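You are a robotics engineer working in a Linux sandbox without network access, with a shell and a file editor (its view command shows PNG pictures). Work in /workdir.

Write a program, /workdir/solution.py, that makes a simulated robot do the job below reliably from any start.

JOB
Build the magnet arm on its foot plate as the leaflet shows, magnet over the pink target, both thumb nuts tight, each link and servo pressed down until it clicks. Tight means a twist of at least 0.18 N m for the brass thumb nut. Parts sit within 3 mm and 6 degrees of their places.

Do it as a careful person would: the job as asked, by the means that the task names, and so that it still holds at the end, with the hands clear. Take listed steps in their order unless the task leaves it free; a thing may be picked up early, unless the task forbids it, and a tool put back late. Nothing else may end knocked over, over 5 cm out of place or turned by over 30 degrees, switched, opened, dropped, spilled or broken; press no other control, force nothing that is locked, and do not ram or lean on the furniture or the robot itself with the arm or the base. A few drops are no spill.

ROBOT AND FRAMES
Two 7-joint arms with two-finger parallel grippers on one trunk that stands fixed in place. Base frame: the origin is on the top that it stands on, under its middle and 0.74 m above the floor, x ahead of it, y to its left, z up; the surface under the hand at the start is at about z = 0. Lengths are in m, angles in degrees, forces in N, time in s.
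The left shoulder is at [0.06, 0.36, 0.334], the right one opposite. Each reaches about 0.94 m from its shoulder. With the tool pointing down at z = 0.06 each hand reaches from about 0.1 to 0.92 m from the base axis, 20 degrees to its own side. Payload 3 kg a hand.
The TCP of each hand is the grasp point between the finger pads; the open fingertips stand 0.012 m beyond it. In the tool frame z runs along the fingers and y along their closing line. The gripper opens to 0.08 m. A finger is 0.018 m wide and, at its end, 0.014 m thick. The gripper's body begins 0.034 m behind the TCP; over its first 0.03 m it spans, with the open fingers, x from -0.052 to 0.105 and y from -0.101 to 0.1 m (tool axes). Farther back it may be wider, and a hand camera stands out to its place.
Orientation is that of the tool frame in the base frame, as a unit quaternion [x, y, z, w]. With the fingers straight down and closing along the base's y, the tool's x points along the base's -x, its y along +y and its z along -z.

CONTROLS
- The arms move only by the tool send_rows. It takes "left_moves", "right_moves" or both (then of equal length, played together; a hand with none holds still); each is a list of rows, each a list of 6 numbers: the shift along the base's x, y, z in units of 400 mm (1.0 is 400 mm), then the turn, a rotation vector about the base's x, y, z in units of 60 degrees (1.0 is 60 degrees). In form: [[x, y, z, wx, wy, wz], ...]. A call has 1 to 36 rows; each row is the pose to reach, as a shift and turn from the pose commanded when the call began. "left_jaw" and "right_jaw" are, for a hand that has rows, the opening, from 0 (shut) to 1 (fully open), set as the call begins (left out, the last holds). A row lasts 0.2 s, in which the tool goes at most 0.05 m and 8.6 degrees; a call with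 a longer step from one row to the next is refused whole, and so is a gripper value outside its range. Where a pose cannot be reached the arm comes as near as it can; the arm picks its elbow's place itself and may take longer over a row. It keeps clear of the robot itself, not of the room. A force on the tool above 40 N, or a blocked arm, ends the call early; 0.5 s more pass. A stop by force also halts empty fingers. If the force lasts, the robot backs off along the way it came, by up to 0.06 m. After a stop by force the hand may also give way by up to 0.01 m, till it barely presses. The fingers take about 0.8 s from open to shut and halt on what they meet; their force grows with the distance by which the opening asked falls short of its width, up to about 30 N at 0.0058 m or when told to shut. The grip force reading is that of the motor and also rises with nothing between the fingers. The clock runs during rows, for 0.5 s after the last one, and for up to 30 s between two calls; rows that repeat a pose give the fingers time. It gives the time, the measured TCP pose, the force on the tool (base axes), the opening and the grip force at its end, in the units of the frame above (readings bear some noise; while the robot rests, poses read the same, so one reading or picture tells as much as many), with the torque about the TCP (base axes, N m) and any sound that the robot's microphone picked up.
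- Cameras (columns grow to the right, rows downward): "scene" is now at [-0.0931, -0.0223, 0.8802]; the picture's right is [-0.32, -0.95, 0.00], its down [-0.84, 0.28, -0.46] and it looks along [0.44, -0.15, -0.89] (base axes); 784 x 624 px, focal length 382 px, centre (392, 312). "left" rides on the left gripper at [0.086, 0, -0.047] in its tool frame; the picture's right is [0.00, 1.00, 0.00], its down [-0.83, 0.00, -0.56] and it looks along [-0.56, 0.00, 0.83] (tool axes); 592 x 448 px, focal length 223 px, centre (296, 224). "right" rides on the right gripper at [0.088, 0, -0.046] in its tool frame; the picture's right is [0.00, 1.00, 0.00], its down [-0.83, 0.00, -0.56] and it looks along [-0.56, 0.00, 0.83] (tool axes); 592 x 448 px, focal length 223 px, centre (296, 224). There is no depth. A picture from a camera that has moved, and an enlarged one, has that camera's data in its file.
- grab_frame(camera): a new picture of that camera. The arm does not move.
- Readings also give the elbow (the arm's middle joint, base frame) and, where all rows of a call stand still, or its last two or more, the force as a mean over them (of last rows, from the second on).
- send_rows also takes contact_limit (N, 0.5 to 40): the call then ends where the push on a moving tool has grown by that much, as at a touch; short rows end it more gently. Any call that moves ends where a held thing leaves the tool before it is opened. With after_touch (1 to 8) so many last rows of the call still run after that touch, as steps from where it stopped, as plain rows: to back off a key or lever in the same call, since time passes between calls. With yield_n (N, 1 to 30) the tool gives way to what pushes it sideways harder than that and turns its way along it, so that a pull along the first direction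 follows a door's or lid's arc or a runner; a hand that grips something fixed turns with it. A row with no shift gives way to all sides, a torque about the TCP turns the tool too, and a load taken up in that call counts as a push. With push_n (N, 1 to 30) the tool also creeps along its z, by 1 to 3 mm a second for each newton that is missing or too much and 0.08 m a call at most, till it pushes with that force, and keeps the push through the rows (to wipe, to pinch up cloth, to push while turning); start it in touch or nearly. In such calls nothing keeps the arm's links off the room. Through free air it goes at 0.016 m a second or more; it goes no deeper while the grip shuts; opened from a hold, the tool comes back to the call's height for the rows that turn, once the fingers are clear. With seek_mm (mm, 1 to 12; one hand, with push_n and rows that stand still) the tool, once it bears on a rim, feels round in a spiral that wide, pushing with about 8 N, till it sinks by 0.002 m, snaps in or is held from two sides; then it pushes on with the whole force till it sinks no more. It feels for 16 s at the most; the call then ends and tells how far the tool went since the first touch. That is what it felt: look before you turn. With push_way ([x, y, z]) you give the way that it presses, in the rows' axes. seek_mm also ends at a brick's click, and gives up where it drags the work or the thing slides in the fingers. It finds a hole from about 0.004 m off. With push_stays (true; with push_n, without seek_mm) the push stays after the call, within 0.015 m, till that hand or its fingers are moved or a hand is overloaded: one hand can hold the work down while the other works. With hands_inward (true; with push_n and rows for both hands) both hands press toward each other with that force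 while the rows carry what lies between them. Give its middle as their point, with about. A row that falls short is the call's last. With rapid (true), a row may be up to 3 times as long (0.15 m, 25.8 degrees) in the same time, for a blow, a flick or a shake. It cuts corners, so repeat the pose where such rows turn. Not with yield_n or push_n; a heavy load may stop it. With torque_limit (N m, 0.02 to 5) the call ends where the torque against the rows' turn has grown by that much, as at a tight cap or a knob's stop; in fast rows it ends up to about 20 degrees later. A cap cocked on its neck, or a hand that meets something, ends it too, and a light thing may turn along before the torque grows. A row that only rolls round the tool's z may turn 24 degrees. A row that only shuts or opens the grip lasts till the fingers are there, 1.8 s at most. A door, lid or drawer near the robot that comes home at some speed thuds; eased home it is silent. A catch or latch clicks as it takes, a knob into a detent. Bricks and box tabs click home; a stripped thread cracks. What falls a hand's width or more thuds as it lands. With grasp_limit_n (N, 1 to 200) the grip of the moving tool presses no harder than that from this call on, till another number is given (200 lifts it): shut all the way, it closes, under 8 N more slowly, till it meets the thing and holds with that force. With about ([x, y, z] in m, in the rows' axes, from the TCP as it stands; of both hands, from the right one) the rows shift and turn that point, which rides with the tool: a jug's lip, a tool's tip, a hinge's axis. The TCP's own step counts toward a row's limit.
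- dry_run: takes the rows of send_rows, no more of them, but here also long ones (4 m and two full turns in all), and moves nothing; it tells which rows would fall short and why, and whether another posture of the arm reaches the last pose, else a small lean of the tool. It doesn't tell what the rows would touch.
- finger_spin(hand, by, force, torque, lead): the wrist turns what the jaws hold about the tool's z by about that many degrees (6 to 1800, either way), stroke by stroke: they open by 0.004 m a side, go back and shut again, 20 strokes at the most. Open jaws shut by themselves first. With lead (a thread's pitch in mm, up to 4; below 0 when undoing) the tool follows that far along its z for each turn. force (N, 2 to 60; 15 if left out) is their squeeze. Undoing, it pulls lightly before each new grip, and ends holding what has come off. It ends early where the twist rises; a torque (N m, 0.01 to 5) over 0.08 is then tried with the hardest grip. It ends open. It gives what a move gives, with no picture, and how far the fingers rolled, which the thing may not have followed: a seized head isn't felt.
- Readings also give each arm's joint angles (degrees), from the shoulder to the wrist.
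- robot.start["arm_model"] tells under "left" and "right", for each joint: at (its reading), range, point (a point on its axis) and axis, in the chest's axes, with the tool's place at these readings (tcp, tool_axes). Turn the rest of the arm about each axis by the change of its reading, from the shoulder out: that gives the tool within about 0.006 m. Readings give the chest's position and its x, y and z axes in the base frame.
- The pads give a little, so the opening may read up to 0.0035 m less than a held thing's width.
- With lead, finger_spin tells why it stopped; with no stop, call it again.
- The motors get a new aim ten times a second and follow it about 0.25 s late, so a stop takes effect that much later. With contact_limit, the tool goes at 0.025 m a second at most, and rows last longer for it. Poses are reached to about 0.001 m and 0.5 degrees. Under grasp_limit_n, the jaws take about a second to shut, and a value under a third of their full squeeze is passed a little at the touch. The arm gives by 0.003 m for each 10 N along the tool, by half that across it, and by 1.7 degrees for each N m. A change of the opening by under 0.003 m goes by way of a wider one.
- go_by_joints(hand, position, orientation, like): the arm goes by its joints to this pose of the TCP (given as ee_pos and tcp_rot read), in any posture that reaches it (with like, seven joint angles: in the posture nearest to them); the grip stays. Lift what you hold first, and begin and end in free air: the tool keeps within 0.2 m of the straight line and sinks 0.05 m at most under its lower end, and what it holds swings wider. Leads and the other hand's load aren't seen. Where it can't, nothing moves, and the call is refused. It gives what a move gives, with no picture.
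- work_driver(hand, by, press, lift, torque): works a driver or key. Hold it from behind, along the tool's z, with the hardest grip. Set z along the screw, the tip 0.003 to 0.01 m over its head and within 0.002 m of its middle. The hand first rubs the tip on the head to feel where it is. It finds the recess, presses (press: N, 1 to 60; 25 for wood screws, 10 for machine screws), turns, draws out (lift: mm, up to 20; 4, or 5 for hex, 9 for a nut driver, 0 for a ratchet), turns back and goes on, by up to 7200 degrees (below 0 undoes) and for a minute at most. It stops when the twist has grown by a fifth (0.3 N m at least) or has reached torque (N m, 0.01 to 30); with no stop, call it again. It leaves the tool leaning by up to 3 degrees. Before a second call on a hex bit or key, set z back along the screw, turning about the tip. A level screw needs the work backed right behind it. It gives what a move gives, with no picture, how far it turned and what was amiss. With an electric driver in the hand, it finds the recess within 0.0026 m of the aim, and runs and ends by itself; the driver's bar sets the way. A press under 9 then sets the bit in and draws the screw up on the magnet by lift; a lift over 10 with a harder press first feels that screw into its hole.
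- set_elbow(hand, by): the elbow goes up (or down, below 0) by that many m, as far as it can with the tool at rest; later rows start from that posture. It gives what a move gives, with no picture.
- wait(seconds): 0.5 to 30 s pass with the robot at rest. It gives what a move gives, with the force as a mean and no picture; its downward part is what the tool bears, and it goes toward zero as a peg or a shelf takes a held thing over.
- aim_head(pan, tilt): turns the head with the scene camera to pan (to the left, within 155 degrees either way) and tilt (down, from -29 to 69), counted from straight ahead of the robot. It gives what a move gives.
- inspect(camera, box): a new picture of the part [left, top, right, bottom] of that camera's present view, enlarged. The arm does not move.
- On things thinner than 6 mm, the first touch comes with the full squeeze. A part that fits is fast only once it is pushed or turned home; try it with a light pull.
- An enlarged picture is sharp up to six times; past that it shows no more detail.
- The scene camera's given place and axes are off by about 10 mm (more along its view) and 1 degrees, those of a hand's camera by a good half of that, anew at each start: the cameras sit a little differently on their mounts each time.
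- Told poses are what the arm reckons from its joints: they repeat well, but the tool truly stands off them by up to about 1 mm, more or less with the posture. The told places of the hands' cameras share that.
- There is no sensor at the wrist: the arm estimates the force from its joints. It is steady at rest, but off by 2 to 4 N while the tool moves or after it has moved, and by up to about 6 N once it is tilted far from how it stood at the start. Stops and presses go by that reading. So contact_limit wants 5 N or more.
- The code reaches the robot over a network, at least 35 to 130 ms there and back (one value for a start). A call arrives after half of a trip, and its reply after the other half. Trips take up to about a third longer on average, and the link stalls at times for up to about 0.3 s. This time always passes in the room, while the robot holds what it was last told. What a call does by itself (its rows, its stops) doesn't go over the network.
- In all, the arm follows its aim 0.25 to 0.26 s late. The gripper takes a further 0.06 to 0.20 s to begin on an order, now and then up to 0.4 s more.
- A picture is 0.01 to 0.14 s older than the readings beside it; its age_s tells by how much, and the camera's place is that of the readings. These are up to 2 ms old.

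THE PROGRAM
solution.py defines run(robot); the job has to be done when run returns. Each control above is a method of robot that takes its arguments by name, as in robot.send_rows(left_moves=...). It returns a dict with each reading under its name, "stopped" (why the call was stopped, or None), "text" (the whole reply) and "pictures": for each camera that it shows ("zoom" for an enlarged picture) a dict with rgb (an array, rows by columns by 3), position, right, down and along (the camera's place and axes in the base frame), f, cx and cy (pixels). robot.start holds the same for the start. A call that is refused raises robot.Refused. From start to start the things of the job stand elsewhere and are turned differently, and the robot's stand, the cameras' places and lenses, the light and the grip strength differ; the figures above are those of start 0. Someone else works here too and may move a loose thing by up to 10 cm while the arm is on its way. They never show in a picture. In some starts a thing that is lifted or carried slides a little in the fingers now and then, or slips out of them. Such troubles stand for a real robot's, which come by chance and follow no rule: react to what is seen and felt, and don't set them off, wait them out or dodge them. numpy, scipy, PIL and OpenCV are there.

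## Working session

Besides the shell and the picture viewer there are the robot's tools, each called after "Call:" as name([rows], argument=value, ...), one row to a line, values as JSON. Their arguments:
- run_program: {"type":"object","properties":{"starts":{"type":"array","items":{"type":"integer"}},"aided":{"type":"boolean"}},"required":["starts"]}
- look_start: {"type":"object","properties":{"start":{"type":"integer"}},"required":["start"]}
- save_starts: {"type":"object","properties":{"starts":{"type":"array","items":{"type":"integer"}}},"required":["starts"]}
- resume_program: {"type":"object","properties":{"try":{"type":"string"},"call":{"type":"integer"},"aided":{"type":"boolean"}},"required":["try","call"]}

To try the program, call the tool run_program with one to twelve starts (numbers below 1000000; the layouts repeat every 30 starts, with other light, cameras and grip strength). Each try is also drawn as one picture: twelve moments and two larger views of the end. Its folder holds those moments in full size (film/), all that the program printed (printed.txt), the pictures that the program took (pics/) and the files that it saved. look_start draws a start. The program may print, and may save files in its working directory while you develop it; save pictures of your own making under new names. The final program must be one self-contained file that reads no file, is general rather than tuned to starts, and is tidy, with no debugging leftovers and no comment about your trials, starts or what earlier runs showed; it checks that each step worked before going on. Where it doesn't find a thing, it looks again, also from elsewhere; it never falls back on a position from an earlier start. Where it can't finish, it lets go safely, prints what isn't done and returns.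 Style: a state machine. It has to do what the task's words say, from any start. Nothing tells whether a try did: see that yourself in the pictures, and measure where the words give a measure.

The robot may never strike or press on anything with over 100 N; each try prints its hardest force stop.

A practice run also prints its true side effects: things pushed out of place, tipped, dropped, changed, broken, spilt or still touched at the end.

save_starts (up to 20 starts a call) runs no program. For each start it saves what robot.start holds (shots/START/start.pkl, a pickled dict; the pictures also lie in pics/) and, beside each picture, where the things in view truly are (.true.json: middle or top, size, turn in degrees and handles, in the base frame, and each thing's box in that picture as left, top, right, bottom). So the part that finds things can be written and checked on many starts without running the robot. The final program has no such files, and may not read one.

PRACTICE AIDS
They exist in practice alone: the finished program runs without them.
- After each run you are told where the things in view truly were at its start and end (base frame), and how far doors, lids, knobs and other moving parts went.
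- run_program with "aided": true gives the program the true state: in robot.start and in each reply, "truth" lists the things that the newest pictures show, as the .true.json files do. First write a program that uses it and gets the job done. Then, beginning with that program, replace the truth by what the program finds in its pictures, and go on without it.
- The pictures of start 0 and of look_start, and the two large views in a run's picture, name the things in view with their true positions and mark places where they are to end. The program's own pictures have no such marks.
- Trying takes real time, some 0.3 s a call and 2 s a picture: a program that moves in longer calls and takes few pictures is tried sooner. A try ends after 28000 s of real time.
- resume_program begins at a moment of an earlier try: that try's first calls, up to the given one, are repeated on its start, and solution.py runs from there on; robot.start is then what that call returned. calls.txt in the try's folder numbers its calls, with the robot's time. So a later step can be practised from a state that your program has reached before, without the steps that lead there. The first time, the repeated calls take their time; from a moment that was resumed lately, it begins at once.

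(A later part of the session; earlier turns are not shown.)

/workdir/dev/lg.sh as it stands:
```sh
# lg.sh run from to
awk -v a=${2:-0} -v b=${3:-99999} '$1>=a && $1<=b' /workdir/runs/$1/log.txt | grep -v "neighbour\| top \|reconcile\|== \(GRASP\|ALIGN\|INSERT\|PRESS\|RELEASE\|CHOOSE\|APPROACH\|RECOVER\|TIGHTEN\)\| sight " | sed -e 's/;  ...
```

Call:
run_program(starts=[90,91,93,94,97,98,100,103,106,109], aided=true)

```text
start 90: the program ran to its end; ended at 938 s after 624 calls; force stops 0; side effects: none; picture: runs/031_start90/film.png
truly, at the start (base frame, m): base servo middle [0.303, -0.005, 0.024], turned -155.0 degrees; red magnet coil middle [0.402, 0.169, 0.027], turned -78.0 degrees; steel magnet core middle [0.319, -0.598, 0.047], turned 117.0 degrees; brass thumb nut middle [0.458, -0.259, 0.008], turned -107.0 degrees; brass thumb nut middle [0.2, 0.061, 0.008], turned -145.0 degrees; grey turntable middle [0.439, -0.006, 0.011], turned -75.0 degrees; shoulder servo middle [0.2, -0.079, 0.026], turned 124.0 degrees; red link middle [0.429, -0.339, 0.055], turned -128.0 degrees; yellow link middle [0.238, -0.32, 0.018], turned -70.0 degrees; blue magnet bracket middle [0.355, -0.458, 0.006], turned -76.0 degrees; drilled wood block middle [0.319, -0.598, 0.025], turned -63.0 degrees; magnet arm leaflet middle [0.596, -0.276, 0.133], turned -89.0 degrees; gear drive leaflet middle [0.593, 0.25, 0.133], turned -90.0 degrees
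truly, at the end (base frame, m): base servo middle [0.354, -0.17, 0.037], turned -90.0 degrees; red magnet coil middle [0.354, -0.308, 0.227], turned 162.0 degrees; steel magnet core middle [0.354, -0.308, 0.222], turned 151.0 degrees; brass thumb nut middle [0.354, -0.213, 0.057], turned 132.0 degrees; brass thumb nut middle [0.354, -0.127, 0.057], turned -117.0 degrees; grey turntable middle [0.354, -0.17, 0.064], turned -90.0 degrees; shoulder servo middle [0.354, -0.17, 0.088], turned 90.0 degrees; red link middle [0.354, -0.171, 0.143], turned 90.0 degrees; elbow servo middle [0.354, -0.171, 0.207], turned -90.0 degrees; yellow link middle [0.354, -0.212, 0.225], turned -90.0 degrees; blue magnet bracket middle [0.353, -0.289, 0.237], turned -91.0 degrees
The magnet arm is built.
base brass <climb> [116 the brass thumb nut slipped out of the right hand] brass MOVE-red brass grey shoulder <swing> [376 the shoulder servo slipped out of the left hand] shoulder red elbow MOVE-yellow yellow blue red steel steel | built 11 t 938 calls 624 cpu 213 mem 226

start 91: the program ran to its end; ended at 557 s after 307 calls; force stops 0; side effects: none; picture: runs/031_start91/film.png
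truly, at the start (base frame, m): base servo middle [0.326, 0.236, 0.024], turned -16.0 degrees; red magnet coil middle [0.303, 0.356, 0.027], turned -148.0 degrees; steel magnet core middle [0.391, -0.334, 0.047], turned 110.0 degrees; brass thumb nut middle [0.202, -0.093, 0.008], turned 5.0 degrees; brass thumb nut middle [0.368, -0.236, 0.008], turned -162.0 degrees; grey turntable middle [0.233, 0.043, 0.011], turned 137.0 degrees; shoulder servo middle [0.136, 0.219, 0.026], turned -124.0 degrees; red link middle [0.185, -0.035, 0.055], turned -157.0 degrees; elbow servo middle [0.451, 0.031, 0.021], turned 93.0 degrees; yellow link middle [0.255, -0.205, 0.018], turned -101.0 degrees; blue magnet bracket middle [0.163, -0.239, 0.006], turned 103.0 degrees; magnet arm leaflet middle [0.598, -0.045, 0.133], turned -88.0 degrees; drilled wood block middle [0.391, -0.334, 0.025], turned -70.0 degrees; gear drive leaflet middle [0.593, 0.45, 0.133], turned -90.0 degrees
truly, at the end (base frame, m): base servo middle [0.354, 0.031, 0.037], turned -90.0 degrees; red magnet coil middle [0.303, 0.356, 0.027], turned -148.0 degrees; steel magnet core middle [0.391, -0.334, 0.047], turned 110.0 degrees; brass thumb nut middle [0.359, -0.231, 0.008], turned 161.0 degrees; brass thumb nut middle [0.354, 0.073, 0.057], turned -172.0 degrees; grey turntable middle [0.233, 0.043, 0.011], turned 137.0 degrees; shoulder servo middle [0.136, 0.219, 0.026], turned -124.0 degrees; red link middle [0.185, -0.035, 0.055], turned -157.0 degrees; elbow servo middle [0.379, 0.208, 0.015], turned 71.0 degrees; yellow link middle [0.255, -0.205, 0.018], turned -101.0 degrees; blue magnet bracket middle [0.163, -0.239, 0.006], turned 103.0 degrees; drilled wood block middle [0.391, -0.334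, 0.025], turned -70.0 degrees; magnet arm leaflet middle [0.598, -0.045, 0.133], turned -88.0 degrees
MOVE-elbow [83 the elbow servo slipped out of the left hand] base brass [128 the brass thumb nut is not where it was] brass MOVE-brass [239 the brass thumb nut slipped out of the left hand] MOVE-brass brass [255 there is no room to grasp the brass thumb nut] TUG-brass [281 no hand can bring the brass thumb nut to its seat] MOVE-brass [290 no hand can bring the brass thumb nut to its seat] MOVE-brass [307 no hand can bring the brass thumb nut to its seat] | built 2 t 556 calls 307 cpu 207 mem 224

start 93: the program ran to its end; ended at 1189 s after 776 calls; force stops 0; side effects: none; picture: runs/031_start93/film.png
truly, at the start (base frame, m): base servo middle [0.433, 0.021, 0.024], turned -102.0 degrees; red magnet coil middle [0.355, 0.286, 0.027], turned -167.0 degrees; steel magnet core middle [0.181, -0.16, 0.047], turned 102.0 degrees; brass thumb nut middle [0.245, 0.124, 0.008], turned -5.0 degrees; brass thumb nut middle [0.272, -0.016, 0.008], turned 23.0 degrees; grey turntable middle [0.265, -0.156, 0.011], turned -70.0 degrees; shoulder servo middle [0.178, 0.069, 0.026], turned 122.0 degrees; red link middle [0.29, -0.311, 0.055], turned -151.0 degrees; elbow servo middle [0.347, -0.196, 0.021], turned -21.0 degrees; yellow link middle [0.123, 0.173, 0.018], turned 11.0 degrees; blue magnet bracket middle [0.438, -0.288, 0.006], turned -177.0 degrees; magnet arm leaflet middle [0.587, -0.008, 0.133], turned -86.0 degrees; gear drive leaflet middle [0.593, 0.5, 0.133], turned -90.0 degrees; drilled wood block middle [0.181, -0.16, 0.025], turned -78.0 degrees
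truly, at the end (base frame, m): base servo middle [0.354, 0.08, 0.036], turned -90.0 degrees; red magnet coil middle [0.354, -0.059, 0.227], turned -107.0 degrees; steel magnet core middle [0.355, -0.059, 0.222], turned -150.0 degrees; brass thumb nut middle [0.354, 0.123, 0.057], turned 10.0 degrees; brass thumb nut middle [0.354, 0.037, 0.057], turned -140.0 degrees; grey turntable middle [0.354, 0.08, 0.064], turned -90.0 degrees; shoulder servo middle [0.354, 0.08, 0.088], turned -90.0 degrees; red link middle [0.354, 0.079, 0.143], turned 90.0 degrees; elbow servo middle [0.354, 0.079, 0.207], turned -90.0 degrees; yellow link middle [0.354, 0.038, 0.225], turned -90.0 degrees; blue magnet bracket middle [0.354, -0.038, 0.237], turned -90.0 degrees
The magnet arm is built.
base [81 the base servo slipped out of the left hand] MOVE-base MOVE-base [141 the base servo is not where it was] base <swing> [168 the base servo slipped out of the left hand] base brass brass grey shoulder <climb> [440 the shoulder servo slipped out of the right hand] shoulder red [490 the red link slipped out of the left hand] red <swing> [510 the red link slipped out of the left hand] MOVE-red red elbow MOVE-yellow yellow [636 the elbow servo is not to be made out] [638 the elbow servo is not to be made out] [640 the elbow servo is not to be made out] [642 the yellow link slipped out of the right hand] yellow blue red steel steel | built 11 t 1189 calls 776 cpu 264 mem 237

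start 94: the program ran to its end; ended at 1012 s after 672 calls; force stops 0; side effects: none; picture: runs/031_start94/film.png
truly, at the start (base frame, m): base servo middle [0.201, -0.054, 0.024], turned 175.0 degrees; red magnet coil middle [0.454, -0.069, 0.027], turned 119.0 degrees; steel magnet core middle [0.357, -0.356, 0.047], turned 85.0 degrees; brass thumb nut middle [0.299, 0.337, 0.008], turned -76.0 degrees; brass thumb nut middle [0.282, 0.097, 0.008], turned -160.0 degrees; grey turntable middle [0.179, 0.068, 0.011], turned -21.0 degrees; shoulder servo middle [0.435, 0.145, 0.026], turned -92.0 degrees; red link middle [0.431, -0.279, 0.055], turned -5.0 degrees; elbow servo middle [0.239, -0.451, 0.021], turned 147.0 degrees; yellow link middle [0.21, -0.136, 0.018], turned 18.0 degrees; blue magnet bracket middle [0.342, -0.226, 0.006], turned -57.0 degrees; magnet arm leaflet middle [0.602, -0.051, 0.133], turned -92.0 degrees; drilled wood block middle [0.357, -0.356, 0.025], turned -95.0 degrees
truly, at the end (base frame, m): base servo middle [0.354, 0.03, 0.037], turned 90.0 degrees; red magnet coil middle [0.354, -0.107, 0.227], turned 29.0 degrees; steel magnet core middle [0.354, -0.106, 0.222], turned 90.0 degrees; brass thumb nut middle [0.354, -0.013, 0.057], turned 52.0 degrees; brass thumb nut middle [0.354, 0.073, 0.057], turned 77.0 degrees; grey turntable middle [0.354, 0.03, 0.064], turned 91.0 degrees; shoulder servo middle [0.354, 0.03, 0.088], turned 90.0 degrees; red link middle [0.354, 0.03, 0.143], turned 90.0 degrees; elbow servo middle [0.354, 0.029, 0.207], turned 90.0 degrees; yellow link middle [0.354, -0.012, 0.225], turned -90.0 degrees; blue magnet bracket middle [0.354, -0.088, 0.237], turned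 -90.0 degrees
The magnet arm is built.
base brass <hover> [112 the brass thumb nut slipped out of the right hand] brass brass grey <swing> [315 the grey turntable slipped out of the right hand] MOVE-grey [333 there is no room to grasp the grey turntable] MOVE-grey grey shoulder <climb> [411 the shoulder servo slipped out of the left hand] shoulder red elbow yellow blue red steel <climb> [615 the steel magnet core slipped out of the left hand] steel steel steel [651 the steel magnet core does not go all the way in] | built 11 t 1012 calls 672 cpu 229 mem 221

start 97: the program ran to its end; ended at 1024 s after 703 calls; force stops 0; side effects: none; picture: runs/031_start97/film.png
truly, at the start (base frame, m): base servo middle [0.451, 0.029, 0.024], turned -107.0 degrees; red magnet coil middle [0.308, 0.234, 0.027], turned -18.0 degrees; steel magnet core middle [0.385, -0.294, 0.047], turned 106.0 degrees; brass thumb nut middle [0.248, 0.196, 0.008], turned 152.0 degrees; brass thumb nut middle [0.314, -0.186, 0.008], turned -153.0 degrees; grey turntable middle [0.223, 0.076, 0.011], turned -136.0 degrees; shoulder servo middle [0.127, 0.031, 0.026], turned 23.0 degrees; red link middle [0.444, -0.198, 0.055], turned 82.0 degrees; elbow servo middle [0.463, -0.087, 0.021], turned 112.0 degrees; yellow link middle [0.166, -0.065, 0.018], turned -15.0 degrees; blue magnet bracket middle [0.168, -0.143, 0.006], turned -154.0 degrees; magnet arm leaflet middle [0.609, -0.008, 0.133], turned -87.0 degrees; drilled wood block middle [0.385, -0.294, 0.025], turned -74.0 degrees
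truly, at the end (base frame, m): base servo middle [0.354, 0.029, 0.037], turned -90.0 degrees; red magnet coil middle [0.354, -0.108, 0.227], turned 43.0 degrees; steel magnet core middle [0.354, -0.108, 0.222], turned -89.0 degrees; brass thumb nut middle [0.354, 0.073, 0.057], turned 173.0 degrees; brass thumb nut middle [0.354, -0.013, 0.057], turned -100.0 degrees; grey turntable middle [0.354, 0.029, 0.064], turned 90.0 degrees; shoulder servo middle [0.354, 0.029, 0.088], turned -90.0 degrees; red link middle [0.354, 0.029, 0.143], turned 90.0 degrees; elbow servo middle [0.354, 0.029, 0.207], turned -90.0 degrees; yellow link middle [0.354, -0.012, 0.225], turned -90.0 degrees; blue magnet bracket middle [0.354, -0.089, 0.237], turned -90.0 degrees
The magnet arm is built.
base brass brass grey shoulder red elbow yellow <climb> [409 the yellow link slipped out of the left hand] yellow [429 the elbow servo is not to be made out] [431 the elbow servo is not to be made out] [433 the elbow servo is not to be made out] yellow blue <hover> [489 the blue magnet bracket slipped out of the left hand] MOVE-blue blue red steel steel <swing> [605 the steel magnet core slipped out of the left hand] MOVE-steel steel [652 the steel magnet core is not where it was] steel [663 the steel magnet core is not where it was] steel | built 11 t 1024 calls 703 cpu 201 mem 242

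start 98: the program ran to its end; ended at 1392 s after 965 calls; force stops 0; side effects: arm core is still touched; picture: runs/031_start98/film.png
truly, at the start (base frame, m): base servo middle [0.162, -0.043, 0.024], turned -122.0 degrees; red magnet coil middle [0.316, 0.316, 0.027], turned -8.0 degrees; steel magnet core middle [0.214, -0.3, 0.047], turned 64.0 degrees; brass thumb nut middle [0.228, 0.131, 0.008], turned 146.0 degrees; brass thumb nut middle [0.228, 0.206, 0.008], turned 152.0 degrees; grey turntable middle [0.384, 0.327, 0.011], turned -65.0 degrees; shoulder servo middle [0.174, 0.051, 0.026], turned 0.0 degrees; red link middle [0.389, -0.203, 0.055], turned -173.0 degrees; elbow servo middle [0.311, -0.199, 0.021], turned -180.0 degrees; yellow link middle [0.258, -0.052, 0.018], turned -89.0 degrees; blue magnet bracket middle [0.448, -0.147, 0.006], turned 79.0 degrees; magnet arm leaflet middle [0.609, -0.014, 0.133], turned -90.0 degrees; gear drive leaflet middle [0.593, 0.45, 0.133], turned -90.0 degrees; drilled wood block middle [0.214, -0.3, 0.025], turned -116.0 degrees
truly, at the end (base frame, m): base servo middle [0.354, 0.03, 0.037], turned -90.0 degrees; red magnet coil middle [0.352, -0.109, 0.227], turned -124.0 degrees; steel magnet core middle [0.354, -0.107, 0.326], turned 91.0 degrees; brass thumb nut middle [0.354, 0.073, 0.057], turned 171.0 degrees; brass thumb nut middle [0.354, -0.013, 0.057], turned 180.0 degrees; grey turntable middle [0.354, 0.03, 0.064], turned -90.0 degrees; shoulder servo middle [0.354, 0.03, 0.088], turned 90.0 degrees; red link middle [0.354, 0.029, 0.143], turned -90.0 degrees; elbow servo middle [0.354, 0.029, 0.207], turned -91.0 degrees; yellow link middle [0.354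, -0.012, 0.225], turned -91.0 degrees; blue magnet bracket middle [0.353, -0.089, 0.237], turned -92.0 degrees; magnet arm leaflet middle [0.61, -0.014, 0.133], turned -90.0 degrees; drilled wood block middle [0.213, -0.3, 0.025], turned -116.0 degrees
base brass brass grey shoulder red <swing> [405 the red link slipped out of the left hand] MOVE-red [426 the fingers did not close well on the red link] MOVE-red [439 something on the table has been moved] MOVE-red MOVE-red red elbow <swing> [527 the elbow servo slipped out of the left hand] elbow yellow <climb> [572 the yellow link slipped out of the left hand] yellow blue red <hover> [645 the red magnet coil slipped out of the right hand] red TUG-red [670 the red magnet coil is not where it was] red steel <hover> [733 the steel magnet core slipped out of the left hand] TUG-steel TUG-steel TUG-steel [886 there is no room to grasp the steel magnet core] TUG-steel MOVE-steel steel [959 the red magnet coil is not to be made out] [961 the red magnet coil is not to be made out] [963 the red magnet coil is not to be made out] [965 the red magnet coil is not to be made out] | built 10 t 1392 calls 965 cpu 385 mem 235

start 100: the program ran to its end; ended at 1063 s after 726 calls; force stops 0; side effects: arm coil is still touched; picture: runs/031_start100/film.png
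truly, at the start (base frame, m): base servo middle [0.137, -0.049, 0.024], turned 176.0 degrees; red magnet coil middle [0.169, 0.229, 0.027], turned -14.0 degrees; steel magnet core middle [0.222, -0.272, 0.047], turned 71.0 degrees; brass thumb nut middle [0.416, 0.372, 0.008], turned 57.0 degrees; brass thumb nut middle [0.43, 0.178, 0.008], turned -167.0 degrees; grey turntable middle [0.449, -0.072, 0.011], turned -153.0 degrees; shoulder servo middle [0.258, -0.056, 0.026], turned -60.0 degrees; red link middle [0.236, 0.026, 0.055], turned 41.0 degrees; elbow servo middle [0.338, -0.376, 0.021], turned -176.0 degrees; yellow link middle [0.198, -0.158, 0.018], turned 14.0 degrees; blue magnet bracket middle [0.346, -0.211, 0.006], turned 116.0 degrees; magnet arm leaflet middle [0.604, 0.003, 0.133], turned -91.0 degrees; drilled wood block middle [0.222, -0.272, 0.025], turned -109.0 degrees
truly, at the end (base frame, m): base servo middle [0.354, 0.031, 0.036], turned 90.0 degrees; red magnet coil middle [0.389, -0.108, 0.299], turned 15.0 degrees; steel magnet core middle [0.222, -0.272, 0.047], turned 71.0 degrees; brass thumb nut middle [0.354, -0.013, 0.057], turned -111.0 degrees; brass thumb nut middle [0.354, 0.073, 0.057], turned 25.0 degrees; grey turntable middle [0.354, 0.031, 0.064], turned -90.0 degrees; shoulder servo middle [0.354, 0.031, 0.088], turned -90.0 degrees; red link middle [0.355, -0.026, 0.115], turned -90.0 degrees; elbow servo middle [0.355, -0.087, 0.136], turned -91.0 degrees; yellow link middle [0.355, -0.117, 0.103], turned -91.0 degrees; blue magnet bracket middle [0.354, -0.154, 0.035], turned -90.0 degrees; magnet arm leaflet middle [0.604, 0.003, 0.133], turned -91.0 degrees; drilled wood block middle [0.222, -0.272,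 0.025], turned -109.0 degrees
MOVE-base base MOVE-red brass brass grey <swing> [347 the grey turntable slipped out of the right hand] grey shoulder red elbow MOVE-yellow yellow blue red [593 the red magnet coil does not sit in its seat] MOVE-red red [673 the blue magnet bracket is not to be made out] [675 the blue magnet bracket is not to be made out] [677 the blue magnet bracket is not to be made out] red [700 the blue magnet bracket is not to be made out] [702 the blue magnet bracket is not to be made out] [704 the blue magnet bracket is not to be made out] red [726 the blue magnet bracket is not to be made out] | built 9 t 1063 calls 726 cpu 222 mem 227

start 103: the program ran to its end; ended at 1092 s after 726 calls; force stops 0; side effects: none; picture: runs/031_start103/film.png
truly, at the start (base frame, m): base servo middle [0.367, 0.337, 0.024], turned -178.0 degrees; red magnet coil middle [0.31, 0.228, 0.027], turned 172.0 degrees; steel magnet core middle [0.308, -0.335, 0.047], turned 93.0 degrees; brass thumb nut middle [0.383, 0.27, 0.008], turned 84.0 degrees; brass thumb nut middle [0.259, 0.186, 0.008], turned -49.0 degrees; grey turntable middle [0.342, 0.477, 0.011], turned -118.0 degrees; shoulder servo middle [0.263, 0.306, 0.026], turned -12.0 degrees; red link middle [0.331, -0.268, 0.055], turned -71.0 degrees; elbow servo middle [0.226, -0.043, 0.021], turned 85.0 degrees; yellow link middle [0.032, 0.187, 0.018], turned 17.0 degrees; blue magnet bracket middle [0.418, -0.166, 0.006], turned -174.0 degrees; magnet arm leaflet middle [0.588, -0.059, 0.133], turned -86.0 degrees; gear drive leaflet middle [0.593, 0.5, 0.133], turned -90.0 degrees
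truly, at the end (base frame, m): base servo middle [0.354, 0.081, 0.037], turned 90.0 degrees; red magnet coil middle [0.355, -0.056, 0.227], turned 82.0 degrees; steel magnet core middle [0.355, -0.056, 0.222], turned -150.0 degrees; brass thumb nut middle [0.354, 0.037, 0.057], turned 57.0 degrees; brass thumb nut middle [0.354, 0.123, 0.057], turned -26.0 degrees; grey turntable middle [0.354, 0.081, 0.064], turned -90.0 degrees; shoulder servo middle [0.354, 0.081, 0.088], turned 90.0 degrees; red link middle [0.354, 0.08, 0.143], turned -90.0 degrees; elbow servo middle [0.354, 0.08, 0.207], turned 90.0 degrees; yellow link middle [0.354, 0.039, 0.225], turned -90.0 degrees; blue magnet bracket middle [0.354, -0.037, 0.237], turned -90.0 degrees
The magnet arm is built.
base [83 the base servo slipped out of the right hand] base brass <swing> [117 the brass thumb nut slipped out of the right hand] brass MOVE-brass MOVE-brass brass grey shoulder red <swing> [405 the red link slipped out of the left hand] red elbow <swing> [454 the elbow servo slipped out of the left hand] elbow MOVE-elbow elbow [474 the elbow servo is not where it was] elbow [489 the fingers did not close well on the elbow servo] elbow [501 the elbow servo is not where it was] MOVE-elbow elbow MOVE-yellow yellow blue red steel <climb> [690 the steel magnet core slipped out of the left hand] steel steel | built 11 t 1092 calls 726 cpu 270 mem 227

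start 106: the program ran to its end; ended at 900 s after 626 calls; force stops 0; side effects: none; picture: runs/031_start106/film.png
truly, at the start (base frame, m): base servo middle [0.383, 0.33, 0.024], turned 157.0 degrees; red magnet coil middle [0.226, 0.32, 0.027], turned 174.0 degrees; steel magnet core middle [0.156, -0.238, 0.047], turned 115.0 degrees; brass thumb nut middle [0.33, 0.256, 0.008], turned -102.0 degrees; brass thumb nut middle [0.456, 0.054, 0.008], turned 165.0 degrees; grey turntable middle [0.242, -0.006, 0.011], turned 112.0 degrees; shoulder servo middle [0.386, 0.169, 0.026], turned -3.0 degrees; red link middle [0.425, -0.248, 0.055], turned -52.0 degrees; elbow servo middle [0.417, -0.153, 0.021], turned -154.0 degrees; yellow link middle [0.226, 0.192, 0.018], turned 10.0 degrees; blue magnet bracket middle [0.269, -0.205, 0.006], turned -17.0 degrees; magnet arm leaflet middle [0.599, -0.012, 0.133], turned -93.0 degrees; gear drive leaflet middle [0.593, 0.45, 0.133], turned -90.0 degrees
truly, at the end (base frame, m): base servo middle [0.354, 0.03, 0.036], turned -90.0 degrees; red magnet coil middle [0.355, -0.108, 0.227], turned 143.0 degrees; steel magnet core middle [0.355, -0.108, 0.222], turned -89.0 degrees; brass thumb nut middle [0.354, -0.013, 0.057], turned -40.0 degrees; brass thumb nut middle [0.354, 0.073, 0.057], turned 59.0 degrees; grey turntable middle [0.354, 0.03, 0.064], turned 90.0 degrees; shoulder servo middle [0.354, 0.03, 0.088], turned 90.0 degrees; red link middle [0.354, 0.03, 0.143], turned -90.0 degrees; elbow servo middle [0.354, 0.03, 0.207], turned -90.0 degrees; yellow link middle [0.355, -0.011, 0.225], turned -90.0 degrees; blue magnet bracket middle [0.355, -0.088, 0.237], turned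 -90.0 degrees
The magnet arm is built.
base brass brass <swing> [209 the brass thumb nut slipped out of the right hand] brass grey shoulder red elbow yellow blue <climb> [493 the blue magnet bracket slipped out of the left hand] blue red steel steel steel <swing> [586 the steel magnet core slipped out of the left hand] steel | built 11 t 900 calls 626 cpu 175 mem 223

start 109: the program ran to its end; ended at 914 s after 626 calls; force stops 0; side effects: arm coil is still touched; picture: runs/031_start109/film.png
truly, at the start (base frame, m): base servo middle [0.348, 0.298, 0.024], turned 7.0 degrees; red magnet coil middle [0.229, 0.207, 0.027], turned -96.0 degrees; steel magnet core middle [0.207, -0.219, 0.047], turned 88.0 degrees; brass thumb nut middle [0.433, -0.024, 0.008], turned 174.0 degrees; brass thumb nut middle [0.406, -0.221, 0.008], turned 0.0 degrees; grey turntable middle [0.405, 0.177, 0.011], turned -40.0 degrees; shoulder servo middle [0.307, 0.153, 0.026], turned -70.0 degrees; red link middle [0.397, -0.422, 0.055], turned -126.0 degrees; elbow servo middle [0.233, -0.074, 0.021], turned -58.0 degrees; yellow link middle [0.125, -0.097, 0.018], turned -9.0 degrees; blue magnet bracket middle [0.424, -0.293, 0.006], turned -91.0 degrees; magnet arm leaflet middle [0.6, -0.057, 0.133], turned -89.0 degrees; gear drive leaflet middle [0.593, 0.45, 0.133], turned -90.0 degrees; drilled wood block middle [0.207, -0.219, 0.025], turned -92.0 degrees
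truly, at the end (base frame, m): base servo middle [0.354, 0.031, 0.037], turned 90.0 degrees; red magnet coil middle [0.354, -0.108, 0.298], turned -39.0 degrees; steel magnet core middle [0.207, -0.219, 0.047], turned 88.0 degrees; brass thumb nut middle [0.354, 0.073, 0.057], turned 76.0 degrees; brass thumb nut middle [0.354, -0.013, 0.057], turned -158.0 degrees; grey turntable middle [0.354, 0.031, 0.064], turned 90.0 degrees; shoulder servo middle [0.354, 0.031, 0.088], turned 90.0 degrees; red link middle [0.443, -0.025, 0.017], turned -172.0 degrees; elbow servo middle [0.452, -0.089, 0.017], turned 8.0 degrees; yellow link middle [0.336, -0.3, 0.013], turned 66.0 degrees; blue magnet bracket middle [0.424, -0.358, 0.006], turned -153.0 degrees; magnet arm leaflet middle [0.6, -0.057, 0.133], turned -89.0 degrees; drilled wood block middle [0.207, -0.219, 0.025], turned -92.0 degrees
base <swing> [79 the base servo slipped out of the right hand] base brass brass grey shoulder red <climb> [390 the red link slipped out of the right hand] red elbow yellow blue <swing> [500 the blue magnet bracket slipped out of the right hand] blue red <hover> [554 the red magnet coil slipped out of the right hand] red [587 the blue magnet bracket is not to be made out] [589 the blue magnet bracket is not to be made out] [591 the blue magnet bracket is not to be made out] red [621 the blue magnet bracket is not to be made out] [624 the blue magnet bracket is not to be made out] [626 the blue magnet bracket is not to be made out] [626 the right hand cannot reach the goal with this grip] [626 the right hand cannot reach the goal with this grip] [626 the right hand cannot reach the goal with this grip] | built 9 t 914 calls 626 cpu 179 mem 225
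```

```bash
cd /workdir/dev; sh lg.sh 031_start100 480 600 200
```

```text
482 751s fit left yellow link 0.85 n1244 x2.9 tilt 0.3 err [1.,-0.2,0.9] yaw -0.2
485 753s fit left yellow link 0.85 n1258 x3.4 tilt 0.2 err [0.861,-0.366,0.587] yaw -0.2
487 756s down off [0.32,0.203,0.082] 0.6deg F [2.1,0.5,2.4] T [0.,0.26,0.21] w 40.5
488 757s shut off [0.42,-0.597,0.082] 0.6deg F [2.8,1.,1.2] T [-0.06,0.38,0.19] w 27.9 0.0288
493 766s fit left yellow link 0.78 n793 x3.7 tilt 0.2 err [2.,0.2,0.8] yaw 0.1 moved [-0.7,-1.2,-0.1,2.2,-5.4,7.8]
493 766s == SET_DOWN 
496 770s send_rows {contact_limit: 6} row 4 (left hand): TOUCH
496 770s set off [0.026,-0.206,0.826] 0.4deg F [2.6,0.8,1.8] T [-0.02,0.28,0.22] w 27.9
499 773s fit left yellow link 0.83 n1254 x3.2 tilt 0.2 err [2.2,0.4,0.7] yaw 0.2
499 773s PLAN yellow link right grip 0 lean -0>0 tilt 0>0>0 cost 9.9 short 0.0 caution 1.0 from [0.34,0.249] to [0.354,-0.011,0.206]
508 786s fit right yellow link 0.82 n1197 x2.7 tilt 0.3 err [0.6,0.4,1.1] yaw 0.2
511 788s fit right yellow link 0.85 n1205 x3.1 tilt 0.2 err [0.281,0.232,0.761] yaw 0.2
513 791s down off [0.151,0.395,0.45] 0.4deg F [-0.5,-0.3,1.3] T [0.08,-0.01,-0.04] w 39.5
514 793s shut off [0.151,0.395,0.45] 0.3deg F [-0.6,-0.5,1.5] T [0.01,-0.05,-0.09] w 28.2 0.0288
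519 799s fit right yellow link 0.86 n795 x3.1 tilt 0.5 err [0.452,-0.145,0.581] yaw -0.1 truetilt 1 moved [-0.2,0.4,-0.3,-0.6,-6.4,-0.4]
519 799s fit right elbow servo 0.62 n350 x2.2 tilt 0.3 err [0.656,-0.854,0.138] yaw -0.3 moved [-0.2,0.6,0.6,-3.4,-3.,-5.8]
523 803s fit right yellow link 0.86 n805 x3.5 tilt 0.4 err [0.164,-0.197,0.684] yaw 0.5 truetilt 1 moved [-0.144,-0.221,0.289,-0.634,0.409,0.165]
528 807s over off [0.5,0.,24.5] rot [0.069,-0.021,-0.221] F [-1.1,-0.5,1.] T [0.06,-0.08,0.12] w 28.2
529 808s mouth off [0.4,0.4,15.5] rot [-0.012,0.06,-0.139] F [0.6,-0.4,0.7] T [0.22,0.21,0.29] w 28.2
530 810s send_rows {contact_limit: 6} row 5 (right hand): TOUCH heard: snap
530 810s slide off [0.3,0.5,1.6] rot [-0.012,-0.102,-0.058] F [-0.4,-0.3,-1.5] T [0.14,-0.01,0.19] w 28.2
533 813s fit right yellow link 0.83 n1203 x3.0 tilt 0.2 err [0.586,-0.653,0.89] yaw 0.1 moved [-0.3,-0.,0.9,0.7,3.1,0.]
533 813s PLAN blue bracket left grip 5 lean -15>-15 tilt 0>0>0 cost 10.8 short 0.0 caution 1.0 from [0.347,-0.212] to [0.354,-0.088,0.23]
540 826s fit left blue bracket 0.85 n622 x5.3 tilt 0.3 err [1.1,0.9,0.1] yaw 0.1
543 828s fit left blue bracket 0.84 n589 x7.0 tilt 0.2 err [0.715,0.939,-0.009] yaw 0.1
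545 831s down off [0.164,-0.199,0.547] 0.2deg F [-0.2,0.6,1.9] T [-0.19,-0.09,0.17] w 40.9
546 832s shut off [0.164,-0.299,0.747] 0.1deg F [1.2,2.2,2.1] T [-0.28,0.07,0.25] w 29.1 0.03
551 840s fit left blue bracket 0.72 n483 x4.6 tilt 0.1 err [1.7,-1.3,0.4] yaw 0.4 moved [0.1,1.8,-0.1,-1.1,-1.2,-11.5]
551 840s fit left yellow link 0.83 n378 x5.1 tilt 0.0 err [1.6,-0.4,0.8] yaw 0.3 moved [-0.6,1.6,1.4,-0.2,-0.8,4.2]
555 844s fit left blue bracket 0.77 n485 x8.4 tilt 0.1 err [1.6,-1.,1.3] yaw 0.0 moved [0.4,-0.1,-0.1,1.9,2.7,5.6]
558 846s over off [-0.,-0.2,15.] rot [-0.074,0.057,0.176] F [-0.7,-0.9,1.6] T [0.18,-0.18,0.24] w 29.1
559 848s send_rows {contact_limit: 6} row 6 (left hand): TOUCH
559 848s mouth off [0.7,-0.3,9.8] rot [-0.074,0.057,0.176] F [2.8,-0.9,2.7] T [0.05,0.35,0.12] w 29.1
560 851s send_rows {push_n: 8, seek_mm: 3, push_way: [0, 0, -1]} row 2 (left hand): it sank and bears again, or is held from two sides; the commanded pose is now the measured one heard: snap
560 851s seek off [0.417,-0.942,-0.392] rot [-0.142,0.47,0.086] F [1.7,0.7,2.7] T [-0.09,0.12,0.1] w 29.1
563 853s fit left blue bracket 0.79 n572 x6.1 tilt 0.2 err [1.1,-0.6,0.7] yaw 0.5 moved [0.7,0.,-0.1,-0.5,-3.6,2.6]
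563 853s PLAN red coil right grip 35 lean -15>-15 tilt 1>0>0 cost 10.2 short 0.0 caution 1.0 from [0.17,0.231] to [0.354,-0.107,0.2]
571 865s fit right red coil 0.78 n368 x5.6 tilt 0.4 err [-0.666,0.55,-0.764] yaw 14.0
574 866s fit right red coil 0.78 n380 x6.5 tilt 0.5 err [-0.344,0.304,-0.062] yaw 14.0
576 870s down off [0.352,-0.615,-0.148] 0.2deg F [-1.8,-0.4,1.3] T [0.18,-0.09,0.09] w 38.2
577 871s shut off [0.152,-0.515,-0.148] 0.1deg F [-1.3,-0.7,1.4] T [0.33,-0.13,0.07] w 25.5 0.027
582 878s fit right red coil 0.59 n312 x4.5 tilt 0.7 err [-0.1,0.2,1.3] yaw 14.3 truetilt 1 moved [-0.3,0.1,-0.7,12.6,5.2,-3.4]
582 878s fit right blue bracket 0.77 n658 x2.9 tilt 0.0 err [-0.57,0.297,0.596] yaw 0.4 moved [-0.9,0.3,1.1,0.3,0.6,5.4]
586 883s fit right red coil 0.64 n313 x6.2 tilt 0.1 err [-0.8,-0.6,1.5] yaw 14.3 moved [0.3,0.1,-0.4,-1.5,2.6,0.5]
588 885s over off [-0.2,0.2,45.3] rot [0.013,0.081,-0.043] F [-0.3,1.4,0.3] T [-0.07,-0.11,0.33] w 25.5
589 886s send_rows {contact_limit: 6} row 5 (right hand): TOUCH
589 886s mouth off [0.5,0.2,40.5] rot [0.013,0.081,-0.043] F [-0.6,0.9,0.7] T [0.06,-0.14,0.17] w 25.5
590 898s send_rows {push_n: 8, seek_mm: 3, push_way: [0, 0, -1]} row 2 (right hand): it sank and bears again, or is held from two sides; the commanded pose is now the measured one heard: pop
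590 898s seek off [-0.7,-7.4,-4.9] rot [-0.1,-0.1,1.5] F [-0.2,-0.9,3.5] T [-0.02,0.,0.14] w 25.5
591 899s send_rows {right_jaw: 0.475} None heard: thud
593 901s fit right red coil 0.09 n320 x6.3 tilt 0.2 err [4.6,83.,213.4] yaw -9.6 truetilt 95 moved [2.1,-0.1,0.7,-2.7,0.3,0.]
593 901s TROUBLE the red coil does not sit in its seat
596 905s == SEARCH 
598 905s fit right red coil 0.22 n353 x5.7 tilt 3.7 err [3.2,82.5,259.9] yaw -9.9 truetilt 95 seat 1
```

```bash
cd /workdir/dev; sh lg.sh 031_start109 380 592 200 | cut -c1-170
```

```text
381 594s fit right red link 0.76 n1311 x4.2 tilt 0.1 err [0.048,-0.072,0.614] yaw 0.3
384 596s fit right red link 0.72 n1307 x4.2 tilt 0.1 err [0.375,0.14,0.602] yaw 0.2
386 599s down off [-0.335,-0.487,0.298] 0.4deg F [0.2,1.1,-0.2] T [-0.12,0.02,0.26] w 45.9
387 601s shut off [-0.335,-0.487,0.298] 0.4deg F [0.3,1.2,0.] T [-0.14,0.03,0.25] w 34.7 0.0348
388 602s DROP climb red link [0.397,-0.422,0.081]
390 605s TROUBLE the red link slipped out of the right hand
393 609s == SEARCH 
395 609s fit right red link 0.00 n0 x2.5 tilt 0.0 err [-43.2,451.7,87.7] yaw 36.0 seat 1
396 609s PLAN red link right grip 1 lean 0>0 tilt 0>0>0 cost 7.0 short 0.0 caution 1.0 from [0.397,-0.422] to [0.354,0.03,0.088]
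400 620s fit right red link 0.77 n1311 x4.2 tilt 0.2 err [0.466,0.308,0.436] yaw 0.3
403 624s fit right red link 0.75 n1307 x4.2 tilt 0.2 err [0.189,0.283,0.535] yaw 0.2
405 628s down off [0.18,-0.129,-0.035] 0.3deg F [-0.3,1.,0.7] T [-0.03,-0.05,0.3] w 45.6
406 629s shut off [0.18,-0.129,-0.035] 0.3deg F [-0.4,1.,0.5] T [-0.03,-0.06,0.29] w 34.7 0.0348
409 634s fit right red link 0.74 n1251 x2.8 tilt 0.3 err [0.3,-0.4,1.4] yaw -0.2 moved [0.1,0.1,-0.2,-5.,-1.9,1.2]
409 634s fit right shoulder servo 0.60 n246 x1.7 tilt 0.2 err [0.369,-0.928,-0.002] yaw 0.3 moved [-0.3,0.6,0.1,2.,-2.5,5.]
413 638s fit right red link 0.71 n1249 x3.7 tilt 0.4 err [-0.3,0.1,1.3] yaw 0.3 moved [-0.2,-0.1,-0.2,-0.3,0.1,-3.8]
418 643s over off [-0.3,-0.,28.8] rot [-0.178,0.224,0.121] F [1.1,1.2,-1.2] T [-0.16,0.15,0.14] w 34.7
419 644s mouth off [0.2,0.2,20.3] rot [-0.178,0.224,0.121] F [0.4,0.8,-0.7] T [-0.09,0.01,0.19] w 34.7
420 646s send_rows {contact_limit: 6} row 6 (right hand): TOUCH heard: snap
420 646s slide off [-0.1,0.,1.1] rot [-0.097,0.305,0.201] F [0.7,-1.,-1.1] T [-0.05,0.01,0.32] w 34.7
423 649s fit right red link 0.82 n1253 x4.2 tilt 0.2 err [0.353,-0.559,0.638] yaw -0.0 moved [0.2,0.,0.8,-0.5,3.5,-1.1]
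423 649s PLAN elbow servo left grip 0 lean 0>0 tilt 0>0>0 cost 2.8 short 0.0 caution 1.0 from [0.233,-0.074] to [0.354,0.03,0.185]
431 662s fit left elbow servo 0.72 n409 x6.1 tilt 0.8 err [2.3,0.5,-0.6] yaw -0.2
434 664s fit left elbow servo 0.70 n395 x7.3 tilt 1.1 err [2.4,0.5,0.1] yaw -0.2
436 667s down off [-0.876,-0.477,0.486] 0.3deg F [-2.1,0.,2.6] T [-0.02,-0.14,0.06] w 41.1
437 669s shut off [0.324,-0.177,0.786] 0.2deg F [-2.,-0.3,3.1] T [0.05,-0.14,0.02] w 29.6 0.03
441 678s fit left elbow servo 0.72 n311 x4.2 tilt 1.3 err [-0.528,-0.338,0.908] yaw 0.6 truetilt 1 moved [1.7,0.5,0.1,-0.3,-21.8,-2.4]
441 678s fit left red link 0.76 n830 x2.2 tilt 0.3 err [1.7,-1.1,0.8] yaw 0.3 moved [-0.2,2.3,1.1,5.6,-1.,4.4]
445 681s fit left elbow servo 0.68 n318 x6.6 tilt 0.7 err [-0.372,-0.032,0.68] yaw 0.3 moved [0.1,-0.3,0.3,0.3,-7.3,-5.2]
447 683s over off [0.2,0.2,14.8] rot [-0.178,0.108,0.124] F [0.7,-1.4,1.2] T [0.16,0.14,-0.08] w 29.6
448 685s send_rows {contact_limit: 6} row 6 (left hand): TOUCH
448 685s mouth off [-0.3,0.1,9.3] rot [-0.178,0.108,0.124] F [-1.2,-0.6,1.2] T [0.15,0.1,-0.07] w 29.6
449 686s send_rows {contact_limit: 6} row 3 (left hand): TOUCH
449 686s slide off [-0.8,0.1,8.8] rot [-0.292,0.223,0.126] F [-1.8,-0.3,2.] T [0.14,0.14,-0.07] w 29.6
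450 688s push0.4 off [-0.7,-0.1,4.] rot [-0.292,0.223,0.126] F [-4.2,-0.9,2.8] T [0.19,0.15,0.01] w 29.6
451 690s send_rows {push_n: 18.2, push_way: [0, 0, -1]} None heard: snap
451 690s push0.7 off [-1.2,0.2,0.2] rot [-0.293,-0.006,0.123] F [-7.3,0.5,18.8] T [0.36,0.37,0.05] w 29.6
454 694s fit left elbow servo 0.70 n326 x6.8 tilt 0.4 err [0.8,-1.1,0.6] yaw 0.2 moved [0.1,-1.1,-0.1,4.6,-6.,-0.4]
454 694s PLAN yellow link left grip 1 lean 15>15 tilt 0>0>0 cost 12.3 short 0.0 caution 1.0 from [0.124,-0.098] to [0.354,-0.011,0.206]
460 703s fit left yellow link 0.82 n1182 x2.6 tilt 0.6 err [1.7,-0.2,0.3] yaw 0.0
463 705s fit left yellow link 0.81 n1158 x2.9 tilt 0.5 err [1.7,-0.1,0.4] yaw -0.0
465 708s down off [-0.302,-0.341,-0.344] 0.2deg F [-0.8,0.5,1.3] T [0.05,-0.15,0.] w 40.5
466 709s shut off [-0.202,-0.341,-0.344] 0.4deg F [-1.1,-0.2,1.4] T [0.12,-0.22,-0.05] w 28.6 0.0288
470 715s fit left yellow link 0.77 n580 x2.9 tilt 0.0 err [0.8,-1.,0.6] yaw 0.2 truetilt 1 moved [0.7,1.3,0.,1.6,-3.7,-1.1]
470 715s fit left elbow servo 0.51 n177 x2.0 tilt 0.4 err [1.4,-0.7,0.1] yaw -0.3 moved [-0.7,1.6,0.6,1.7,6.4,-5.4]
474 719s fit left yellow link 0.78 n514 x3.3 tilt 0.1 err [1.7,-0.5,0.8] yaw 0.2 truetilt 1 moved [-0.3,-0.2,-0.4,-1.1,-0.9,-0.4]
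476 720s over off [-0.2,-0.2,24.7] rot [0.169,-0.141,-0.046] F [-0.5,-1.1,1.] T [0.24,0.03,-0.06] w 28.2
477 722s mouth off [0.,-0.2,15.6] rot [0.089,-0.06,-0.036] F [-0.5,-1.,1.2] T [0.21,0.01,-0.02] w 28.2
478 724s send_rows {contact_limit: 6} row 5 (left hand): TOUCH heard: snap
478 724s slide off [-0.5,-0.5,1.2] rot [0.009,0.02,-0.025] F [-0.3,-1.9,2.3] T [0.37,0.07,0.02] w 28.6
481 727s fit left yellow link 0.82 n1181 x2.8 tilt 0.0 err [1.8,-0.4,0.6] yaw 0.3 moved [0.8,0.2,0.6,-0.4,-0.1,1.4]
481 727s PLAN blue bracket right grip 14 lean 0>0 tilt 0>0>0 cost 13.1 short 0.0 caution 1.0 from [0.424,-0.294] to [0.354,-0.088,0.23]
489 739s fit right blue bracket 0.70 n675 x5.7 tilt 0.6 err [-0.58,0.072,0.895] yaw 0.3
492 741s fit right blue bracket 0.68 n666 x6.4 tilt 0.5 err [-0.62,-0.005,0.793] yaw 0.4
494 744s down off [-0.061,0.435,-0.493] 0.3deg F [1.3,0.6,-1.] T [-0.04,0.03,0.33] w 79.6
495 746s shut off [0.339,-0.265,-0.093] 0.3deg F [0.9,1.5,-1.3] T [-0.09,0.11,0.22] w 68.3 0.069
498 750s DROP swing blue bracket [0.422,-0.197,0.185]
499 751s send_rows {right_jaw: 1} None heard: thud
500 752s TROUBLE the blue bracket slipped out of the right hand
503 757s == SEARCH 
505 757s fit right blue bracket 0.25 n325 x5.3 tilt 8.4 err [-68.7,85.5,235.] yaw -0.9 seat 1
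506 757s PLAN blue bracket right grip 15 lean -0>0 tilt 0>0>0 cost 9.2 short 0.0 caution 1.0 from [0.425,-0.177] to [0.354,-0.088,0.23]
511 771s fit right blue bracket 0.76 n684 x5.7 tilt 0.5 err [-0.139,-0.068,0.535] yaw 0.2
514 775s fit right blue bracket 0.73 n665 x6.4 tilt 0.7 err [-0.011,-0.152,0.774] yaw 0.1
516 779s down off [0.094,0.146,0.527] 0.3deg F [-0.2,1.2,0.] T [-0.28,0.01,0.2] w 79.9
517 780s shut off [0.194,0.046,0.427] 0.4deg F [-0.2,1.4,-0.6] T [-0.18,0.07,0.07] w 68.3 0.069
523 786s fit right blue bracket 0.63 n522 x5.4 tilt 0.1 err [0.838,0.062,0.519] yaw -1.0 truetilt 1 moved [-0.1,0.1,0.1,0.9,2.5,19.3]
523 786s fit right yellow link 0.72 n933 x3.3 tilt 0.2 err [0.449,0.098,0.95] yaw 0.2 moved [-0.4,0.6,1.5,-1.1,2.4,2.3]
527 790s fit right blue bracket 0.66 n523 x6.2 tilt 0.1 err [0.719,-0.076,0.703] yaw -1.9 truetilt 1 moved [0.1,0.1,0.,1.5,-1.,3.6]
532 794s over off [-0.3,-0.2,14.9] rot [-0.087,0.086,-0.094] F [0.5,0.4,0.] T [-0.08,0.02,0.2] w 68.3
533 796s mouth off [0.7,-0.,6.6] rot [-0.087,0.086,-0.094] F [0.6,1.,0.1] T [-0.33,-0.04,0.27] w 68.3
534 798s send_rows {contact_limit: 6} row 3 (right hand): TOUCH heard: snap
534 798s slide off [0.142,-0.225,-0.048] rot [-0.197,-0.373,-0.094] F [1.,0.,-0.6] T [-0.34,0.14,0.15] w 68.3
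537 800s fit right blue bracket 0.72 n627 x6.2 tilt 0.5 err [-0.021,-0.648,0.881] yaw -0.7 moved [0.3,0.3,-0.2,-2.9,-8.7,19.7]
537 800s PLAN red coil right grip 0 lean 1>0 tilt 1>0>0 cost 5.9 short 0.0 caution 1.0 from [0.23,0.208] to [0.354,-0.107,0.2]
543 809s fit right red coil 0.68 n337 x6.1 tilt 0.1 err [-0.166,-0.489,-0.444] yaw 6.0
546 810s fit right red coil 0.73 n358 x6.9 tilt 0.3 err [-0.188,-0.634,-0.204] yaw 6.0
548 814s down off [0.633,0.859,0.405] 0.2deg F [-0.6,0.1,-0.9] T [0.02,-0.01,0.4] w 38.1
549 815s shut off [0.333,0.759,0.305] 0.4deg F [-0.8,0.1,-0.8] T [0.03,-0.01,0.35] w 26.2 0.027
552 821s DROP hover red coil [0.389,-0.107,0.298]
553 822s send_rows {right_jaw: 0.4775} None heard: thud
554 823s TROUBLE the red coil slipped out of the right hand
557 828s == SEARCH 
559 828s fit right red coil 0.24 n265 x5.5 tilt 2.4 err [-28.2,-4.3,207.7] yaw 8.0 seat 1
571 840s fit left red coil 0.27 n29 x3.7 tilt 14.7 err [-38.6,-1.8,191.7] yaw 8.0 seat 1
572 840s PLAN red coil left grip 83 lean -45>-45 tilt 1>0>0 cost 18.1 short 0.0 caution 1.0 from [0.39,-0.109] to [0.354,-0.107,0.2]
577 850s fit left red coil 0.73 n388 x4.8 tilt 0.6 err [0.463,-0.3,0.032] yaw 8.0
580 852s fit left red coil 0.65 n399 x6.0 tilt 1.1 err [0.893,-0.577,0.322] yaw 8.0
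582 856s down off [-0.2,-0.,-1.] 0.2deg F [-0.5,-0.1,2.6] T [-0.08,-0.33,-0.09] w 38.8
583 857s shut off [-0.195,0.08,-0.914] 0.2deg F [-0.4,0.1,3.1] T [-0.05,-0.33,-0.11] w 25.8 0.027
585 861s send_rows {} None heard: pop, pop, pop, thud
586 862s go_by_joints {hand: left} None heard: thud
587 862s fit left red coil 0.60 n289 x3.5 tilt 1.9 err [-0.4,3.1,2.6] yaw 7.3 truetilt 1 moved [-4.1,-0.7,-0.,-6.4,-31.9,6.6]
587 862s fit left blue bracket 0.08 n628 x2.8 tilt 0.3 err [-70.1,272.,230.8] yaw 65.0 truetilt 180 moved [-1.7,0.1,0.3,0.3,-5.1,34.5]
587 862s TROUBLE the blue bracket is not to be made out
589 863s fit left red coil 0.63 n291 x3.6 tilt 0.7 err [-0.6,4.1,2.7] yaw 7.7 truetilt 3 moved [0.,-0.1,0.5,-0.1,9.7,-0.]
589 863s fit left blue bracket 0.07 n629 x2.9 tilt 0.2 err [-68.9,269.8,232.7] yaw 63.6 truetilt 180 moved [0.4,1.2,2.2,1.5,3.6,9.7]
589 863s TROUBLE the blue bracket is not to be made out
591 865s fit left red coil 0.62 n292 x3.6 tilt 0.3 err [-1.1,3.6,2.2] yaw 7.3 truetilt 3 moved [0.1,-0.2,0.6,-2.4,0.9,2.3]
591 865s fit left blue bracket 0.09 n566 x2.8 tilt 0.1 err [-71.4,271.6,229.2] yaw 65.4 truetilt 180 moved [-1.4,-1.3,-1.3,0.,-1.9,41.1]
591 865s TROUBLE the blue bracket is not to be made out
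```

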